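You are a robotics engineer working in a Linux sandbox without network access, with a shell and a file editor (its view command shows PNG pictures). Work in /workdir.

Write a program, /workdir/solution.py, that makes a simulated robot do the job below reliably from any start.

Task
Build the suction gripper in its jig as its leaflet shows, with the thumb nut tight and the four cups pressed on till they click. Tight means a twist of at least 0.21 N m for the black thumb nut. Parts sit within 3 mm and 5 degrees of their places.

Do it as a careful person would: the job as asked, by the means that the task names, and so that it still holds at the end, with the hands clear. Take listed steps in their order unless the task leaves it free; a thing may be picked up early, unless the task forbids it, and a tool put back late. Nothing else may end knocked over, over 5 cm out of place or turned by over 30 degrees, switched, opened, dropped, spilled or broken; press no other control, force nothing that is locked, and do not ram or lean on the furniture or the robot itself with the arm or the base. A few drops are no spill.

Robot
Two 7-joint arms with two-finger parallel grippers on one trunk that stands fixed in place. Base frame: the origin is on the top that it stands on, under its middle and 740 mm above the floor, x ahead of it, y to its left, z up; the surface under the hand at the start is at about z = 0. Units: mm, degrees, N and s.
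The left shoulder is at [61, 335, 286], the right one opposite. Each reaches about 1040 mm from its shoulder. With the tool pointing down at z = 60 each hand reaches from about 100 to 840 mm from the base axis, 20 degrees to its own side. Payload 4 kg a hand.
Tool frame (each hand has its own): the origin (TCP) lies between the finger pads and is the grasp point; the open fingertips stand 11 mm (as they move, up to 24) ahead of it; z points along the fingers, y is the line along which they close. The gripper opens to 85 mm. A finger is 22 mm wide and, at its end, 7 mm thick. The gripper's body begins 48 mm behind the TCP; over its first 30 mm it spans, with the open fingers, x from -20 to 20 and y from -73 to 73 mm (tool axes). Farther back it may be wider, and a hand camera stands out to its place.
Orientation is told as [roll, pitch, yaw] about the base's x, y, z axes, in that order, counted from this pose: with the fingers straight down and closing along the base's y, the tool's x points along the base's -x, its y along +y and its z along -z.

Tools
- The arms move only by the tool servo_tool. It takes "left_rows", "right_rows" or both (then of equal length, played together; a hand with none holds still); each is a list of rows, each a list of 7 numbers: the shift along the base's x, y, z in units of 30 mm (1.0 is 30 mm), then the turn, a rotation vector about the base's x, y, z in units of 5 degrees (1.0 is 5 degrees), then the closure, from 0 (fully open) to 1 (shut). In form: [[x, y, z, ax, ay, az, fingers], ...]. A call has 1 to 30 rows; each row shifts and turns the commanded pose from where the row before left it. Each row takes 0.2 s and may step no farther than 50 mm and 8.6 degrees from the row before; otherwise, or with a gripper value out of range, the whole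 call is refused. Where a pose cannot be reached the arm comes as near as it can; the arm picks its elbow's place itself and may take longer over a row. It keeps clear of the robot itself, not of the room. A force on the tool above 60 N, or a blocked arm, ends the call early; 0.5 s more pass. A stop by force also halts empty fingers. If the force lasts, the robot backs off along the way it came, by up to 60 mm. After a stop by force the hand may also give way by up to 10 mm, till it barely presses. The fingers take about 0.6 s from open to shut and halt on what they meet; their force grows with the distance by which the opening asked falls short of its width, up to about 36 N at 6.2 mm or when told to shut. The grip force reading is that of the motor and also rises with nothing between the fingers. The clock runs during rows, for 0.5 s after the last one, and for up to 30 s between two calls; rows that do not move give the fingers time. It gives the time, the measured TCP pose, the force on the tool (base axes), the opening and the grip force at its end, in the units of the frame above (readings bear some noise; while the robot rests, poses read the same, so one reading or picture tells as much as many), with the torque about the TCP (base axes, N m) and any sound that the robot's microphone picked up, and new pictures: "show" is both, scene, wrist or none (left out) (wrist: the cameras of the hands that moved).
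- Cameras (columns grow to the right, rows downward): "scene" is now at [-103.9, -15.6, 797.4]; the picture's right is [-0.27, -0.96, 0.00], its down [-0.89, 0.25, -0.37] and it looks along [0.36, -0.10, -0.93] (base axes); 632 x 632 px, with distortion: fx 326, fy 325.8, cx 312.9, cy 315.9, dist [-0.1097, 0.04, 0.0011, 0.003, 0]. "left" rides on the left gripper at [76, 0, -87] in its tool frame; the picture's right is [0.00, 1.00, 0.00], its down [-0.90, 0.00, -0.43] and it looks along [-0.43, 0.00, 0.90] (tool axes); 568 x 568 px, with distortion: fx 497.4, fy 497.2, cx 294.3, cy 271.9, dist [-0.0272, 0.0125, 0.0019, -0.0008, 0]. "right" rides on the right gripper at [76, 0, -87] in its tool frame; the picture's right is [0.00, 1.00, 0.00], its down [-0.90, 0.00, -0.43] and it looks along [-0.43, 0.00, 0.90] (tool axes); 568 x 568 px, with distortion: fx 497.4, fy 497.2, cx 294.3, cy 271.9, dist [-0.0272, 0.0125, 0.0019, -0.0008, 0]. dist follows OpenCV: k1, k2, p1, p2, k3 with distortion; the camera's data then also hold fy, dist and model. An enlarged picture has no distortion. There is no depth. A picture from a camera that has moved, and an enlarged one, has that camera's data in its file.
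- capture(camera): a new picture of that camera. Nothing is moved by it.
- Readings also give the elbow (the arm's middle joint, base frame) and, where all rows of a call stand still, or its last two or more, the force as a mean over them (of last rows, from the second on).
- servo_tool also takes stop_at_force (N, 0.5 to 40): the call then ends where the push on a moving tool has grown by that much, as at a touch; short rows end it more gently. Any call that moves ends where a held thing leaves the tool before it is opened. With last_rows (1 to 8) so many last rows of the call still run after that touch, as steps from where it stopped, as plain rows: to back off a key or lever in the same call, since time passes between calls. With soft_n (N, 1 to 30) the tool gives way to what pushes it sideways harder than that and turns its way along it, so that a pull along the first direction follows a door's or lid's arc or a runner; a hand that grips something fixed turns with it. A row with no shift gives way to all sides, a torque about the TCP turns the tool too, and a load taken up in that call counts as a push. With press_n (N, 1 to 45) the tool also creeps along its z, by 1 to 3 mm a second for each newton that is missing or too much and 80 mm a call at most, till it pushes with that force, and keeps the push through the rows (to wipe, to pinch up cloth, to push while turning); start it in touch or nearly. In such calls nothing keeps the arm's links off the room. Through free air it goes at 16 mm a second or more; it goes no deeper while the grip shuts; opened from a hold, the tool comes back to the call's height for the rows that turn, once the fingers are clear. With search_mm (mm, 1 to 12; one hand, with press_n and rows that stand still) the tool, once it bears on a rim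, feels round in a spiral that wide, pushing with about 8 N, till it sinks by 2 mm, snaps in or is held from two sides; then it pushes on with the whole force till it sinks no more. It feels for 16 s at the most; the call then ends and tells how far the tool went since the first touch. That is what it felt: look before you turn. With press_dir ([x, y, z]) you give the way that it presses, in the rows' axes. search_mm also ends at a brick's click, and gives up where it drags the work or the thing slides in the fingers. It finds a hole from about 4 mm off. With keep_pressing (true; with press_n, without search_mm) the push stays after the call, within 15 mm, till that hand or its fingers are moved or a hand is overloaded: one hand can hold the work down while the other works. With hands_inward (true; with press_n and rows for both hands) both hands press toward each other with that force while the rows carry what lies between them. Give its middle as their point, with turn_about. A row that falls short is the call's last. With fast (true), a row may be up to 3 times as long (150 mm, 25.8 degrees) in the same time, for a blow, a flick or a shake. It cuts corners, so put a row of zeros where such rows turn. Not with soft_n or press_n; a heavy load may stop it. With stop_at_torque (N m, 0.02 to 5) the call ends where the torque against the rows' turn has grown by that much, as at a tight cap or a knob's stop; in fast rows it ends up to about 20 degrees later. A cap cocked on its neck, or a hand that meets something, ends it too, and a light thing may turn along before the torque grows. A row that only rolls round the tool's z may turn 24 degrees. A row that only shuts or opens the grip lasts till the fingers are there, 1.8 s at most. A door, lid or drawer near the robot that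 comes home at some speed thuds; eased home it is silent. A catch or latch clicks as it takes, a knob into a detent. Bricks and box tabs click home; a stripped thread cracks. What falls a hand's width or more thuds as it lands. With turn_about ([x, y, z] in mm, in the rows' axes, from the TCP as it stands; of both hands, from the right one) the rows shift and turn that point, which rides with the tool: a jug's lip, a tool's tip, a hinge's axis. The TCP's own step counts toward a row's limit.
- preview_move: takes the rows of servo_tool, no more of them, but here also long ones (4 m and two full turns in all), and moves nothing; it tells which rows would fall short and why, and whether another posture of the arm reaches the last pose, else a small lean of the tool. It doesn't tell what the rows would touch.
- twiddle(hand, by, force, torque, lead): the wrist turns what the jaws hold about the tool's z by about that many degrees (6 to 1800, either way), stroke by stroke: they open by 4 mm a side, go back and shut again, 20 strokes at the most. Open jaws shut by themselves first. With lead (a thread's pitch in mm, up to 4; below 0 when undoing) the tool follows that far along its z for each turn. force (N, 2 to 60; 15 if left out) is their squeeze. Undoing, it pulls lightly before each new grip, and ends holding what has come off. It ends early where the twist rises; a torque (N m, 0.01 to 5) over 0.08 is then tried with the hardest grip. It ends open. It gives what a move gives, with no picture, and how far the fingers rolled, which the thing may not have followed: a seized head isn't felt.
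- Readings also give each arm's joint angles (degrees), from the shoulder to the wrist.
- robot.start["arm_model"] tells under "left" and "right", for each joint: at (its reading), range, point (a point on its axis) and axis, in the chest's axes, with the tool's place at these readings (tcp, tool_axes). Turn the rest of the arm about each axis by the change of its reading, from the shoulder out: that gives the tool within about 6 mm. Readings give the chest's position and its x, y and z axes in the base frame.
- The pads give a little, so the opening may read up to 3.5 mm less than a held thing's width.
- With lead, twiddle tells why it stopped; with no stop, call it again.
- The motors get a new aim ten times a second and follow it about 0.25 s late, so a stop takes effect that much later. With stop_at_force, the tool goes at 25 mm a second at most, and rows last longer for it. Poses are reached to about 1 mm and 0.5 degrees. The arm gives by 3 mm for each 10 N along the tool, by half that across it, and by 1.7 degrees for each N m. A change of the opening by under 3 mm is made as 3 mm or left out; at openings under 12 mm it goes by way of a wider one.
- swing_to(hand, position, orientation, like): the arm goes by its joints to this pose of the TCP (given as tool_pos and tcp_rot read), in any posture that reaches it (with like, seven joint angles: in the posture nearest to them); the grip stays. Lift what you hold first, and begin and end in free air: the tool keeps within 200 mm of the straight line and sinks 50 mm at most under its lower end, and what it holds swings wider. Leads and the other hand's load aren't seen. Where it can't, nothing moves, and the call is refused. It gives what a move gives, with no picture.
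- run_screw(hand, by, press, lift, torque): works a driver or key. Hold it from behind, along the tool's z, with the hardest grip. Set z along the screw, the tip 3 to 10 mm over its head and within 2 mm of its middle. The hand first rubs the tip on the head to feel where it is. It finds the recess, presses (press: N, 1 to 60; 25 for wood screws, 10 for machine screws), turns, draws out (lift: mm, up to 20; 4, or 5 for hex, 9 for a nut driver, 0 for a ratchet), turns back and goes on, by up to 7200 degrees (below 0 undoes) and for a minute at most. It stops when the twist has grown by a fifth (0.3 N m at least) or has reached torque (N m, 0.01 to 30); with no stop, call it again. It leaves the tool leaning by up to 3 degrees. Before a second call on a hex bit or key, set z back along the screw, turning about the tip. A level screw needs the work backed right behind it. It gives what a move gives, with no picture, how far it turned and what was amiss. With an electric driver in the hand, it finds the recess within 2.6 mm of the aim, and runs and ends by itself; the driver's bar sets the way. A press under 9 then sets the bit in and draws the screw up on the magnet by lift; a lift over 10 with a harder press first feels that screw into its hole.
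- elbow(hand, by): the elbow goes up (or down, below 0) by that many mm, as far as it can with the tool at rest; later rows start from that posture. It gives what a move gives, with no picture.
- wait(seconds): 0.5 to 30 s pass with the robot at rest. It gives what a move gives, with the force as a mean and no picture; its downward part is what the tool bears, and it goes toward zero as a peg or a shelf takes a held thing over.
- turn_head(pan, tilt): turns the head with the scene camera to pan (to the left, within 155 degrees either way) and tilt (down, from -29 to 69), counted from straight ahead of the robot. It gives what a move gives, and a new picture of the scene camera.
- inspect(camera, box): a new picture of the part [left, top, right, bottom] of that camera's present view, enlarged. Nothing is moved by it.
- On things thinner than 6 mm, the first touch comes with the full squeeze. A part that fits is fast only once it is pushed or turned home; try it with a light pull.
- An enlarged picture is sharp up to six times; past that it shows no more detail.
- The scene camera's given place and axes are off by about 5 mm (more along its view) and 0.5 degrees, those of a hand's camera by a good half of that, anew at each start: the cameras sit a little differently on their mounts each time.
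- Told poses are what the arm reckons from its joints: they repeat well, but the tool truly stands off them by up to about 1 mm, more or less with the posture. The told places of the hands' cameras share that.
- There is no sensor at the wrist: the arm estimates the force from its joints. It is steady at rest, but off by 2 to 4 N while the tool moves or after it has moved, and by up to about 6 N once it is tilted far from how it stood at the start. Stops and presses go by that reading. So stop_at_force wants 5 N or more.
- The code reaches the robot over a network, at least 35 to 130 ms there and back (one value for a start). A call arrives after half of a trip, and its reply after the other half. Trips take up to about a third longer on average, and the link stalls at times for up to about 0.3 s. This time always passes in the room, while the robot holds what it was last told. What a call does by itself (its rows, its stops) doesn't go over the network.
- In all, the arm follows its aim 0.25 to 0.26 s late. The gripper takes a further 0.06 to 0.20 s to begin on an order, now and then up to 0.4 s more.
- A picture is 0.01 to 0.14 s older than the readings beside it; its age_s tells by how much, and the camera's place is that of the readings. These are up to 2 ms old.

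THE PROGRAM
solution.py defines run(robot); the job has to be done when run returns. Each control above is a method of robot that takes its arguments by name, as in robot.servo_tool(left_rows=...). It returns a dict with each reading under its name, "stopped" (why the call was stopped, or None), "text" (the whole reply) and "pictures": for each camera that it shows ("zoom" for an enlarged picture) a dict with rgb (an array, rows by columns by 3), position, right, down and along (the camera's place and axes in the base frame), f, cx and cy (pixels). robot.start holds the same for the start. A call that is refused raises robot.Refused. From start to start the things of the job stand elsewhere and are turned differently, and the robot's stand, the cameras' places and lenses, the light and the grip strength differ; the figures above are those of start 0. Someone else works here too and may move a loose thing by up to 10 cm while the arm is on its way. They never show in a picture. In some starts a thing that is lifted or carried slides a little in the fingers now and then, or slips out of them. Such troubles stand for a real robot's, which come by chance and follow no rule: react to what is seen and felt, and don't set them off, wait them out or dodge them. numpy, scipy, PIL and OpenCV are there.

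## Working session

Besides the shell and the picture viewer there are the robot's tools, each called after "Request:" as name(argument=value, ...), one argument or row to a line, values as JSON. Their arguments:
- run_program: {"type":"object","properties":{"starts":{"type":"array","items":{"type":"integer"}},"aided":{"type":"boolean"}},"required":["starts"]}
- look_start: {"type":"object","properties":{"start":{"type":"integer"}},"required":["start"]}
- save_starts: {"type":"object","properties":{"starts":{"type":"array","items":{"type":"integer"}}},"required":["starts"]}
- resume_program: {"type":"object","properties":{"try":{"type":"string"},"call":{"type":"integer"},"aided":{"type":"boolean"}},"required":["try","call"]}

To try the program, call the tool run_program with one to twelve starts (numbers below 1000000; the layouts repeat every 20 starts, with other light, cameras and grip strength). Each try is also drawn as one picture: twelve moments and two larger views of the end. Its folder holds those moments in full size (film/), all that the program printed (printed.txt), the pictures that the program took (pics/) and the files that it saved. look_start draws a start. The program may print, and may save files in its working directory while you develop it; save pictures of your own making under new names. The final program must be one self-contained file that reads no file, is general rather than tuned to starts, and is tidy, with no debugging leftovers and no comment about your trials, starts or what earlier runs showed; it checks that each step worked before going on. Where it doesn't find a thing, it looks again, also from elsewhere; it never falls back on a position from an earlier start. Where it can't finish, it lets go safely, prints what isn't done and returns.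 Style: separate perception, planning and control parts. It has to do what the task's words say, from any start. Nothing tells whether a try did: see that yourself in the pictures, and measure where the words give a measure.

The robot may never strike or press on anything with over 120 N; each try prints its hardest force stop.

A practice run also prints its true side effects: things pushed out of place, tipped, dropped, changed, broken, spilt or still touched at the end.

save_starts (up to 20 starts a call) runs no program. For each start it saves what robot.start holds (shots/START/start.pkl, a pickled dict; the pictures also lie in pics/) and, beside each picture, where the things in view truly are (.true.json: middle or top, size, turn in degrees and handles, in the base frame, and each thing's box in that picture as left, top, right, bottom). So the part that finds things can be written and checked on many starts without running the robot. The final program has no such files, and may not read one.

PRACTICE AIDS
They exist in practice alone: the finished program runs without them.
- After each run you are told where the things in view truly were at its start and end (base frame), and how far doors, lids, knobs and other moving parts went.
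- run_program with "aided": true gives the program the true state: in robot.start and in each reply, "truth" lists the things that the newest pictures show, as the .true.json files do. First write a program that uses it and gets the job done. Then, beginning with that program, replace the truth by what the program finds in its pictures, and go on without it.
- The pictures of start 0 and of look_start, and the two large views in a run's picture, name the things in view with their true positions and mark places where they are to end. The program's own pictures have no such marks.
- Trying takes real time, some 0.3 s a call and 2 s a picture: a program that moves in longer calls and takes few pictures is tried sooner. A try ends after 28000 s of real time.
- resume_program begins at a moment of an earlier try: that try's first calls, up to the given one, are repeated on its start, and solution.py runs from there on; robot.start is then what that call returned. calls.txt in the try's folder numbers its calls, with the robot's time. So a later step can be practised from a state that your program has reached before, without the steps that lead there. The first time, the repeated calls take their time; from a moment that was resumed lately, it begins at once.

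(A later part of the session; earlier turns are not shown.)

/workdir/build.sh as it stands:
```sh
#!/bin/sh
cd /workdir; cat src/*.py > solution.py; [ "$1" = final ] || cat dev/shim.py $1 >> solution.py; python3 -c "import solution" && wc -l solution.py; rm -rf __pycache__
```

```bash
cd /workdir && cat src/50_job.py; cat dev/shim.py
```

```text
# =============================================================================
# The job
# =============================================================================

SURVEY_STRIPS = ((-500, 150), (-130, 520))
CALIBRATION_POSES = ((125, 190.0), (45, 115.0), (-35, 190.0), (-115, 115.0))   # roll and height
SAFE_HEIGHT = 120.0     # of the TCP, with the fingers clear of all parts
SEAT_TOLERANCE = 1.8
NUT_PITCH = 1.25
NUT_TORQUES = (0.34,) * 7 + (0.29,) * 3     # N m; the lower one for fingers that slip before the higher
CUP_PUSHES = (25.0, 32.0, 40.0)
MOVES_PER_STEP = 14
SWEEP_STAGGERS = (0.0, 65.0)    # of the searches of the whole bench that may fail


class Job:
    def __init__(self, robot):
        self.link = Link(robot)
        self.arms = {hand: Arm(self.link, hand) for hand in ("left", "right")}
        self.bench = Bench([arm.reach.shoulder for arm in self.arms.values()])
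        self.arm = self.arms["left"]
        self.plan = None            # of the part that is in the working hand
        self.head_offset = None
        self.vain_sweeps = 0

    def planner(self, but=None):
        return Planner(self.bench, {hand: arm.reach for hand, arm in self.arms.items()}, self.arm.hand, but)

    # ---- moving about ----

    def travel(self, goal, opening=None, least_gap=0.0):
        """Takes the working hand to a pose above the parts."""
        arm, load = self.arm, self.plan and self.plan.load
        route, gap = self.bench.route(arm.reach, arm.aim, arm.posture, goal, opening or arm.width, load)
        if gap <= least_gap:
            raise Trouble(f"the {arm.hand} arm has no clear way")
        if opening:
            arm.set_opening(opening)
        arm.travel(route)

    def centre(self):
        """Takes the working hand upright over the jig, by the roomiest way that there is."""
        arm = self.arm
        if not arm.parked and self.bench.jig is not None:
            self.travel(self.bench.over_jig(arm.reach, arm.posture[6]), least_gap=-math.inf)

    def withdraw(self):
        self.centre()
        self.arm.park()

    def engage(self, hand):
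        """Makes this arm the working one."""
        arm = self.arms[hand]
        if arm is not self.arm:
            self.withdraw()
            self.arm = arm
        if arm.parked:
            arm.glide_to(self.bench.over_jig(arm.reach, 125))

    # ---- knowing where things are ----

    def calibrate(self):
        """Finds how the working hand's camera sits, and with it the jig's true place."""
        arm, bench, views = self.arm, self.bench, []
        arm.correction = np.eye(4)
        for roll, height in CALIBRATION_POSES:
            arm.glide_to(bench.over_jig(arm.reach, roll, height))
            views.append(arm.look().without(bench.seated))
        rough = found_near(views[2], JIG, [bench.jig.pose @ turn(z=yaw) for yaw in (-2, 0, 2)], 25)
        arm.correction, jig = camera_correction(views, rough)
        if jig.score < 0.4:
            raise Trouble(f"the {arm.hand} hand's camera doesn't make out the jig")
        bench.jig = jig

    def head_views(self):
        """Enlarged pictures of the bench from the head, with the arms out of the way."""
        self.withdraw()
        for arm in self.arms.values():
            arm.park()
        whole = View.of(self.link.call("turn_head", pan=0, tilt=62)["pictures"]["scene"])
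        views = []
        for strip in SURVEY_STRIPS:
            pixels = whole.project(grid((20, 600), strip, [0]))
            middle, half = (pixels.min(0) + pixels.max(0)) / 2, np.ptp(pixels, axis=0).max() / 2
            middle = np.clip(middle, half, len(whole.rgb) - half)
            views.append(View.of(self.link.picture("scene", (*(middle - half), *(middle + half)))))
        return views

    def find_jig(self, head_views):
        """Finds the jig, and sets the three cameras right by it."""
        jigs = things_in(head_views, {JIG: 1})
        if not jigs:
            raise Trouble("the jig isn't to be seen")
        self.bench.jig = jigs[0]
        for hand in self.arms:
            self.engage(hand)
            self.calibrate()
        self.head_offset = shift(*(self.bench.jig.pose - jigs[0].pose)[:3, 3])

    def survey(self):
        """Finds the loose parts and whatever else is on the bench; what has changed is examined closely."""
        bench, views = self.bench, self.head_views()
        robot = [piece for arm in self.arms.values() for piece in arm.bulk()] + [MAST]
        is_first = self.head_offset is None
        if is_first:
            self.find_jig(views)
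        bench.unseen = unseen_in([view.bare(self.head_offset).hiding(robot, np.eye(4)) for view in views])
        views = [view.bare(self.head_offset).without([bench.jig] + bench.seated) for view in views]
        seen = things_in(views, bench.wanted())
        if is_first:
            bench.loose = seen
        for thing in list(bench.loose):
            if not any(is_same(thing, other) for other in seen):
                bench.lose(thing)
        rest = [view.without(bench.loose, 4).hiding(robot, np.eye(4)) for view in views]
        bench.clutter = np.vstack([clutter_in(view) for view in rest])
        for kind in filter(bench.lacks, bench.wanted()):
            news = [thing.middle for thing in seen
                    if thing.kind is kind and not any(is_same(other, thing) for other in bench.loose)]
            spots = [spot for view in rest for spot in colour_spots(view, kind) if on_bench(spot)]
            self.search(kind, bench.leads(kind, news, spots))
        bench.clutter = np.vstack([clutter_in(view.without(bench.loose, 4)) for view in rest])

    def search(self, kind, places):
        """Examines one place after another till no part of the kind is missing."""
        for place in places:
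            try:
                if self.bench.lacks(kind):
                    self.bench.add(self.examine(kind, place))
            except Trouble as trouble:
                print(f"looking for the {kind.name}: {trouble}")
                self.recover()

    def examine(self, kind, place):
        """Looks for a part round a place, from several sides; gives it, however it lies, or None."""
        bench, room = self.bench, self.bench.room()
        tools = {hand: viewpoints(place, arm.reach, room) for hand, arm in self.arms.items()}
        hand = min(tools, key=lambda hand: (-len(tools[hand]), hand != self.arm.hand))
        if len(tools[hand]) < 2:
            return None
        self.engage(hand)
        views = (self.look_from(tool) for tool in tools[hand])
        first = next(views)
        guesses = guesses_round(first, kind, place, bench.known) + bench.lost_at(kind, place)
        return located([first, *views], guesses, bench.known) if guesses else None

    def look_from(self, tool):
        self.travel(tool, Arm.FULL_OPENING)
        return self.arm.look()

    def see_again(self, thing, play):
        """Updates a loose thing's pose from the hand's camera."""
        others = [other for other in self.bench.known if other is not thing]
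        seen = found_again(self.arm.look(), thing, others, play)
        if seen is None:
            self.bench.lose(thing)
            raise Trouble(f"the {thing.kind.name} isn't where it was")
        thing.pose, thing.score = seen.pose, seen.score

    def measure_load(self):
        """Finds how the part sits in the hand; gives the jig as the same picture shows it."""
        arm, bench, plan, view = self.arm, self.bench, self.plan, self.arm.look()
        load = fitted_in_hand(view.bare(), arm.pose, plan.load, arm.width)
        if load.score < LEAST_IN_HAND:
            raise Trouble(f"the {load.kind.name} isn't in the hand as it should be")
        plan.load = load
        covered = view.without(bench.seated + [load.moved(arm.pose)], 6)
        return refined([covered], bench.jig, (0.8, 0.8, 0.2, 0.0, 0.0, 0.2), 2.0)

    def check_assembly(self):
        """Looks at the parts in the jig, if in doubt from more sides; those that aren't seated count as lost."""
        bench, doubtful = self.bench, self.bench.unsecured
        if doubtful:
            self.engage(self.arm.hand)
            doubtful = bench.out_of_place(doubtful, [self.arm.look()])
        if doubtful:
            views = [self.look_from(bench.over_jig(self.arm.reach, roll, 150.0)) for roll in (-100, 0, 100)]
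            doubtful = bench.out_of_place(doubtful, views)
        for step in doubtful:
            bench.done.remove(step)
            bench.lose(bench.at_seat(step))
        return not doubtful

    # ---- taking and setting down ----

    def choose_plan(self, step):
        plans = (plan for thing in self.bench.to_move(step.kind) for plan in self.planner(thing).ways(thing, step))
        plan = next(plans, None)
        if plan is None:
            raise Trouble(f"no {step.kind.name} is in sight and in reach")
        return plan

    def take(self, plan):
        self.engage(plan.hand)
        arm, thing, width = self.arm, plan.thing, plan.grip.width
        self.travel(look_pose(plan.grasp), plan.opening)
        self.see_again(thing, 16)
        if self.bench.room(thing).hand_clearance(plan.grasp, plan.opening) <= 0:
            raise Trouble(f"there is no room for the fingers round the {thing.kind.name}")
        arm.follow([look_pose(plan.grasp)] + straight(look_pose(plan.grasp), raised(plan.grasp, 30), 20))
        self.see_again(thing, 6)
        arm.go_straight(raised(plan.grasp, 28))
        grasp = plan.grasp
        self.bench.lose(thing)
        if arm.feel_down(28, 4.0) and (arm.pose - grasp)[2, 3] > 2:
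            raise Trouble(f"the fingers met something on the way down to the {thing.kind.name}")
        arm.shut()
        if not width - (14 if thing.kind is CUP else 4.5) < arm.width < width + 2.5:
            raise Trouble(f"the fingers didn't get the {thing.kind.name}")
        load = thing.moved(inv(arm.pose))
        plan.load = load.moved(shift(y=-(load.pose @ plan.grip.frame)[1, 3]))
        self.bench.lost.remove(thing)
        self.plan = plan
        arm.go_straight(carrying(arm.aim, plan.load), 15)
        self.measure_load()

    def carry_over(self, goal):
        """Takes the held part to above a pose; gives the tool's pose with the part in that pose."""
        arm, load = self.arm, self.plan.load
        if load.moved(arm.pose).bottom < CARRY_HEIGHT - 5:
            arm.go_straight(carrying(arm.aim, load), 15)
        self.travel(carrying(goal @ inv(load.pose), load))
        self.measure_load()
        return goal @ inv(self.plan.load.pose)

    def let_go(self):
        """Opens the hand; gives the part as it then lies."""
        arm, load = self.arm, self.plan.load
        arm.ease_off()
        thing = load.moved(arm.pose)
        arm.open_to(max(arm.width, self.plan.grip.width) + RELEASE_BY)
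        self.plan = None
        return thing

    def rise_from(self, thing):
        self.arm.rise_to(max(self.arm.pose[2, 3] + 70, thing.top + 50, SAFE_HEIGHT))

    def set_down(self, goal):
        """Lays the held part on the bench."""
        tool = self.carry_over(goal)
        tool = raised(tool, max(-tip_height(tool, self.arm.width), 0.0))
        self.arm.follow([carrying(tool, self.plan.load)])
        self.arm.go_straight(raised(tool, 15), 15)
        self.arm.feel_down(22, 2.0)
        thing = self.let_go()
        self.bench.loose.append(Thing(thing.kind, goal, 1.0))
        self.rise_from(thing)

    # ---- putting a part in ----

    def line_up(self, step, in_jig):
        """Holds the part right above its place; gives the tool's pose with the part seated."""
        arm = self.arm
        for _ in range(3):
            tool = self.measure_load().pose @ in_jig @ inv(self.plan.load.pose)
            hover = raised(tool, step.entry + HOVER_GAP)
            miss = inv(arm.pose) @ hover
            arm.go_straight(hover)
            if norm(miss[:3, 3]) < 2.0 and norm(rotation_vector(miss)) < 2.0:
                break
        return tool

    def insert(self, step):
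        """Lowers the held part into its place."""
        arm, goal = self.arm, self.seat_for(step)
        tool, in_jig = self.carry_over(goal), inv(self.bench.jig.pose) @ goal
        if self.bench.room().hand_clearance(tool, arm.width) <= 0:
            raise Trouble(f"the {step.kind.name} has slid too far in the hand")
        arm.follow([carrying(tool, self.plan.load)]
                   + straight(carrying(tool, self.plan.load), raised(tool, step.entry + HOVER_GAP), 15))
        for _ in range(3):
            tool = self.line_up(step, in_jig)
            arm.feel_down(step.entry + HOVER_GAP + 3.0, 2.0)
            if (arm.pose - tool)[2, 3] > step.rest + SEAT_TOLERANCE:
                arm.feel_round()
            if (arm.pose - tool)[2, 3] < step.rest + SEAT_TOLERANCE:
                return
            arm.rise_to(tool[2, 3] + step.entry + HOVER_GAP)
        raise Trouble(f"the {step.kind.name} doesn't go into its place")

    def seat_for(self, step):
        goal = next(self.planner().seats(self.plan, step), None)
        if goal is None:
            raise Trouble(f"the {step.kind.name} can't be put in as it is held")
        return goal

    def press_home(self):
        """Presses the held cup down till it clicks."""
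        for force in CUP_PUSHES:
            self.arm.feel_down(force / 2 + 8, 1.5, force)
            self.arm.ease_off()
            if self.link.heard_click:
                return
        raise Trouble("the suction cup doesn't click")

    def tighten(self, step):
        """Takes the nut anew with the tool upright, and turns it down till a further try doesn't turn it."""
        arm, seat = self.arm, self.bench.at_seat(step).pose
        nut = Thing(NUT, flat(*seat[:2, 3], heading(arm.aim), seat[2, 3] + step.rest))
        arm.follow(straight(arm.aim, nut.pose @ inv(held(nut, GRIPS[NUT][0], 0.0).pose), 5.0))
        for torque in NUT_TORQUES:
            rolled, tight = arm.twiddle(1800, NUT_PITCH, torque)
            if tight and rolled < 20:
                return
        raise Trouble("the thumb nut doesn't come tight")

    def assemble(self, step):
        """Puts the held part in."""
        self.link.heard_click = False
        self.insert(step)
        if step.kind is CUP:
            self.press_home()
        self.finish(step, self.let_go())

    def finish(self, step, thing):
        """With the open hand over a part in its place: tightens it if it is the nut, and looks at the result."""
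        if step.kind is NUT:
            self.bench.lose(thing)
            self.tighten(step)
            self.bench.lost.remove(thing)
        self.bench.done.append(step)
        self.link.heard_click = False
        self.rise_from(thing)
        if not self.check_assembly():
            raise Trouble("a part in the jig isn't seated")

    def take_up_again(self, step, thing):
        """Finishes a step whose part already holds on to the others, and so must not be lifted."""
        self.engage(self.arm.hand)
        self.travel(self.bench.over_jig(self.arm.reach, 0.0, SAFE_HEIGHT), GRIPS[NUT][0].width + RELEASE_BY)
        self.bench.loose.remove(thing)
        self.finish(step, thing)

    # ---- the whole ----

    def advance(self, step):
        """Moves one part: into its place if that can be done, else out of the way or more upright."""
        bench = self.bench
        if not bench.has_loose(step.kind):
            self.search(step.kind, bench.sweep(step.kind, SWEEP_STAGGERS[self.vain_sweeps]))
            self.vain_sweeps += not bench.has_loose(step.kind)
        fitted = bench.on_its_pin(step)
        if fitted is not None and (step.kind is NUT or step.kind is CUP and self.link.heard_click):
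            self.take_up_again(step, fitted)
        else:
            self.carry_out(self.choose_plan(step))

    def carry_out(self, plan):
        attempt = plan.thing.kind, plan.hand, plan.grasp
        try:
            self.take(plan)
            if plan.step is None:
                self.set_down(plan.goal)
            else:
                self.assemble(plan.step)
        except Trouble:
            self.bench.failed.append(attempt)
            raise

    def put_away(self):
        """Lays the held part on a free spot, as upright as the grip allows."""
        plan, planner = self.plan, self.planner()
        self.arm.rise_to(carrying(self.arm.pose, plan.load)[2, 3])
        choices = sorted(rests(plan.load.kind, plan.grip), key=turns_to_upright)
        goal = next(chain.from_iterable(planner.places(replace(plan, rest=rest)) for rest in choices), None)
        if goal is None:
            raise Trouble(f"there is no room to set the {plan.load.kind.name} down")
        try:
            self.set_down(goal)
        except Trouble as trouble:
            if self.plan is None or not self.arm.holds:
                raise
            print(f"{trouble}; lowering it where it is")
            self.arm.feel_down(self.arm.pose[2, 3], 4.0)
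            self.bench.lose(self.let_go())

    def recover(self):
        """Gets the working hand empty and over the jig."""
        arm = self.arm
        if self.plan is not None:
            arm.shut()
            if arm.holds:
                self.put_away()
            else:
                self.bench.lose(self.plan.load.moved(arm.pose))
                self.plan = None
        elif arm.holds:
            arm.open_to(arm.width + OPEN_BY[0])
        arm.rise_to(SAFE_HEIGHT)
        self.centre()

    def build(self):
        """Works through the steps, taking stock anew after each trouble."""
        moves, is_sure = Counter(), False
        while self.bench.to_do:
            step = self.bench.to_do[0]
            moves[step] += 1
            if moves[step] > MOVES_PER_STEP or self.vain_sweeps == len(SWEEP_STAGGERS):
                return
            try:
                if not is_sure:
                    self.recover()
                    self.check_assembly()
                    self.survey()
                    is_sure = True
                self.advance(self.bench.to_do[0])
            except Trouble as trouble:
                print(f"{step.kind.name}: {trouble}")
                is_sure = False

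    def run(self):
        self.build()
        if self.bench.to_do:
            print("not done:", ", ".join(step.kind.name for step in self.bench.to_do))
        for _ in range(3):
            try:
                self.recover()
                return self.withdraw()
            except Trouble as trouble:
                print(f"withdrawing: {trouble}")


def run(robot):
    Job(robot).run()


# ---------------- development shim ----------------
import pickle as _pk, time as _tm, builtins as _bi, traceback as _tb
_log=None; _n=[0]; _truth={}
def print(*a):
    _log.write('## '+' '.join(str(x) for x in a)+'\n'); _log.flush()
def _r(x,n=1): return np.round(np.array(x,float),n).tolist()
_call0=Link.call
def _call(self,control,**k):
    r=_call0(self,control,**k); _n[0]+=1
    h='left' if 'left_rows' in k else 'right' if 'right_rows' in k else k.get('hand')
    s=f"{_n[0]:3d} t{self.readings['time_s']:.0f} {control[:7]}"
    if control=='preview_move': s+=' '+r['text'][:250].replace('\n',' ')
    elif h:
        o={a:b for a,b in k.items() if 'rows' not in a and a not in('hand','position','orientation')}
        if 'like' in o: o['like']=[round(x) for x in o['like'][2:]]
        if h+'_rows' in k: s+=f" n{len(k[h+'_rows'])} d{_r(np.sum(k[h+'_rows'],0)[:3]*30)}"
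        s+=f" {h[0]} {o or ''} p{r[h+'_tool_pos']} r{r[h+'_tcp_rot']} F{r[h+'_contact_force']} w{r[h+'_grip_width']} g{r[h+'_grip_force']:.0f} j{[round(j) for j in r[h+'_joint angles']][2:]} e{round(r[h+'_elbow'][2])}"
        known=('left joints','right joints','left_','right_','time_s','chest','head pan','truth','pictures')
        extra=[l for l in r['text'].split('\n') if l.strip() and not l.startswith(known)]
        if r['stopped'] or extra: s+=f" T{r[h+'_torque']} STOP={r['stopped']} | "+' / '.join(l for l in extra if l!=r['stopped'])[:400]
    else: s+=' '+str(k.get('camera',''))
    _log.write(s+'\n'); _log.flush()
    return r
Link.call=_call
_V=[]
def _note(tag,**k): _V.append(dict(tag=tag,n=_n[0],**k))
def _vw(v): return dict(n=getattr(v,'_n',_n[0]),pose=v.pose,f=v.focal,c=v.centre,hidden=np.packbits(v.hidden))
def _th(t): return t and (t.kind.name,t.pose,t.score)
_lk0=Arm.look
def _lk(self):
    v=_lk0(self); v._n=_n[0]; _truth['now']=self.link.readings.get('truth',[]); return v
Arm.look=_lk
_NM={'hub':'hub','cup holder':'holder','long blue arm':'blue arm','short black arm':'black arm','clamp disc':'disc','thumb nut':'nut','suction cup':'suction cup'}
def _true(kind,place,far=40):
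    c=[t for t in _truth.get('now',[]) if t['name'].endswith(_NM[kind.name]) and norm(place-t['centre'])<far]
    return min(c,key=lambda t:norm(place-t['centre'])) if c else None
def _vs(T,R=np.eye(3),far=40):
    t=_true(T.kind,T.middle,far)
    return f" TRUE d{_r(R@(t['centre']-T.middle))} tilt {t['tilt']}" if t else ''
_fh0=fitted_in_hand
def fitted_in_hand(view,tool,load,opening):
    L=_fh0(view,tool,load,opening); T=L.moved(tool)
    print(f"HELD {T.kind.name} s{L.score:.2f} moved{_r(L.middle-load.middle)} {_r(rotation_vector(L.pose@inv(load.pose)))} tilt {tilt(T.pose):.1f}"+_vs(T,tool[:3,:3].T))
    _note('held',views=[_vw(view)],tool=tool,load=_th(load),opening=opening,out=_th(T),truth=_true(T.kind,T.middle)); return L
fitted_in_hand.__doc__=''
_fa0=found_again
def found_again(view,thing,others,radius):
    t=_fa0(view,thing,others,radius)
    print('AGAIN',thing.kind.name,(f"s{t.score:.2f} moved{_r(t.middle-thing.middle)}"+_vs(t)) if t else 'GONE'+_vs(thing,far=150))
    _note('again',views=[_vw(view)],thing=_th(thing),known=[_th(o) for o in others],radius=radius,out=_th(t),truth=_true(thing.kind,thing.middle)); return t
_gr0=guesses_round
def guesses_round(view,kind,place,known):
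    t0=_tm.process_time(); g=_gr0(view,kind,place,known); t=_true(kind,place,110)
    print('GUESS',kind.name,'at',_r(place,0),[(*np.rint(x.middle[:2]).astype(int).tolist(),round(tilt(x.pose)),round(float(x.score),2)) for x in g[:4]],'TRUE',t and (_r(t['centre'],0),t['tilt']),f'cpu{_tm.process_time()-t0:.0f}')
    _note('guess',views=[_vw(view)],kind=kind.name,place=place,known=[_th(o) for o in known],out=_th(g[0]) if g else None,truth=_truth.get('now')); _truth['place']=place; return g
_lo0=located
def located(views,guesses,known):
    t0=_tm.process_time(); t=_lo0(views,guesses,known)
    print('LOCATED',guesses[0].kind.name,(f"s{t.score:.2f} {_r(t.middle)} tilt {tilt(t.pose):.0f} bottom {t.bottom:.1f}"+_vs(t)) if t else 'NONE',f'cpu{_tm.process_time()-t0:.0f}')
    _note('located',views=[_vw(v) for v in views],kind=guesses[0].kind.name,place=_truth['place'],known=[_th(o) for o in known],out=_th(t),truth=_truth.get('now')); return t
_ip0=is_in_place
def is_in_place(views,expected,others):
    ok=_ip0(views,expected,others); s=refined([v.among(others) for v in views],expected,(1.5,1.5,2.,2.,2.,2.))
    print('PLACE' if ok else 'DOUBT',expected.kind.name,len(views),f"s{s.score:.2f} d{_r(s.middle-expected.middle)} tilt {tilt(s.pose):.1f}",_vs(expected))
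    _note('place',views=[_vw(v) for v in views],thing=_th(expected),known=[_th(o) for o in others],out=_th(s)); return ok
_ml0=Job.measure_load
def _ml(self):
    j=_ml0(self); _truth['jig']=f"jig {_r((j.pose-self.bench.jig.pose)[:3,3])} s{j.score:.2f}"; return j
Job.measure_load=_ml
_cb0=Job.calibrate
def _cb(self):
    _cb0(self); c=self.arm.correction; print('CAL',_r(c[:3,3]),_r(rotation_vector(c),2),_r(self.bench.jig.pose[:2,3]),round(heading(self.bench.jig.pose),2),round(self.bench.jig.score,2))
Job.calibrate=_cb
_lu0=Job.line_up
def _lu(self,*a):
    _truth['tool']=t=_lu0(self,*a); print('LINED',_truth['jig']); return t
Job.line_up=_lu
_fd0=Arm.feel_down
def _fd(self,*a,**k):
    r=_fd0(self,*a,**k)
    if 'tool' in _truth and norm((self.pose-_truth['tool'])[:2,3])<8: print('GAP',round((self.pose-_truth['tool'])[2,3],1))
    return r
Arm.feel_down=_fd
_fr0=Arm.feel_round
def _fr(self): _fr0(self); print('SEARCH GAP',_r((self.pose-_truth['tool'])[:3,3]))
Arm.feel_round=_fr
_sv0=Job.survey
def _sv(self):
    _sv0(self); b=self.bench; print('SURVEY',[(t.kind.name[-4:],*np.rint(t.middle[:2]).astype(int).tolist(),round(float(t.score),2)) for t in b.loose],'MISSING' if len(b.loose)<len(b.to_do) else '')
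    _pk.dump(dict(clutter=b.clutter,loose=[_th(t) for t in b.loose],jig=b.jig.pose,done=[STEPS.index(s) for s in b.done],cor={h:a.correction for h,a in self.arms.items()},head=self.head_offset),open(f'survey{_n[0]}.pkl','wb'))
Job.survey=_sv
_tk0=Job.take
def _tk(self,plan):
    _truth.pop('tool',None); t=plan.thing; pit=lambda T:round(math.degrees(math.asin(np.clip(-T[2,0],-1,1))))
    print('TAKE',t.kind.name,_r(t.middle,0),'tilt',round(tilt(t.pose)),plan.hand,'open',plan.opening-plan.grip.width,'touch',round(contact(plan.load,plan.grip)),'pitch',pit(plan.grasp),'seat' if plan.step else f"TO {_r(plan.goal[:2,3],0)} tilt {tilt(plan.goal):.0f} pitch {pit(plan.goal@inv(plan.load.pose))}")
    _tk0(self,plan)
Job.take=_tk
_rt0=Bench.route
def _rt(self,*a):
    r=_rt0(self,*a)
    if r[1]<8: print('TIGHT route',round(r[1],1))
    return r
Bench.route=_rt
_run0=run
def run(robot):
    global _log
    _log=open('log.txt','w'); t0=_tm.process_time()
    try: _run0(robot)
    except Exception: print(_tb.format_exc()); _bi.print(_tb.format_exc()[-400:])
    finally:
        print('cpu',round(_tm.process_time()-t0)); _pk.dump(_V,open('fits.pkl','wb'))
```

```bash
cd /workdir && ./build.sh && cat dev/ev.py
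```

```text
2259 solution.py
# events only: ev.py RUN
import sys,re,glob
for run in sorted(glob.glob('/workdir/runs/'+sys.argv[1]+'*'),key=lambda r:(r.split('start')[0],int(r.split('start')[-1]))):
    print('=====',run.split('/')[-1]); n=0; out=[]
    for l in open(run+'/log.txt'):
        l=l.rstrip(); m=re.match(r' *(\d+) t',l)
        if m:
            n=int(m[1]); s=re.search(r'STOP=(.*?) \| (.*?)$',l)
            if s and ('above' in s[1] or 'blocked' in s[1] or 'out of reach' in l): out.append(f'{n} STOP {s[1][:60]} {s[2][:60]}')
            if 'heard' in l and 'snap' not in l and 'thud' not in l: out.append(f'{n} '+l[l.index('heard'):][:50])
            continue
        l=l[3:] if l.startswith('##') else l
        for a,b in ((', ',','),('cup holder','holder'),('suction cup','cup'),('short black arm','sarm'),('long blue arm','larm'),('thumb ',''),('clamp ',''),('.0,',','),('.0]',']'),('TRUE ','T'),('tilt ','t'),('pitch ','p'),('open 18.0 ',''),('touch ','c')): l=l.replace(a,b)
        v=[float(x) for x in re.findall(r'-?\d+\.?\d*',l)]; w=l.split()[0] if l.split() else ''
        if w=='TAKE':
            if ' TO ' in l or ' t0 ' not in l or 'open' in l or abs(v[-1])>20: out.append(f'{n} '+re.sub(r'TO \[.*?\]','>',l))
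        elif w=='GUESS':
            g=re.search(r'\[\((.*?)\)',l); last='' 
            if not g: out.append(f'{n} noguess '+l[6:l.index(']')+1]+' '+l[l.index(' T'):l.index(' cpu')])
            else: last=l[l.rindex(' T'):l.index(' cpu')]
        elif w=='LOCATED': out.append(f'{n} '+re.sub(r' cpu.*| bottom \S+','',l).replace('LOCATED','LOC')+(last if 'NONE' in l else ''))
        elif w=='SURVEY':
            if 'MISSING' in l: out.append(f'{n} MISSING')
        elif w in('CAL','LINED','PLACE','AGAIN','HELD','GAP','SEARCH','DOUBT'):
            if w=='CAL' and v[-1]<.62 or w=='DOUBT' and v[0]>1 or w=='AGAIN' and ('GONE' in l or v[0]<.5 or len(v)>4 and max(map(abs,v[4:7]))>3) or w=='HELD' and (v[0]<.36 or max(map(abs,v[1:7]))>3 or len(v)>8 and max(map(abs,v[8:11]))>3.6) or w=='SEARCH' and v[-1]>1.8: out.append(f'{n} {l}')
        elif 'on purpose' not in l: out.append(f'{n} {l}')
    print('\n'.join(x[:170] for x in out))
```

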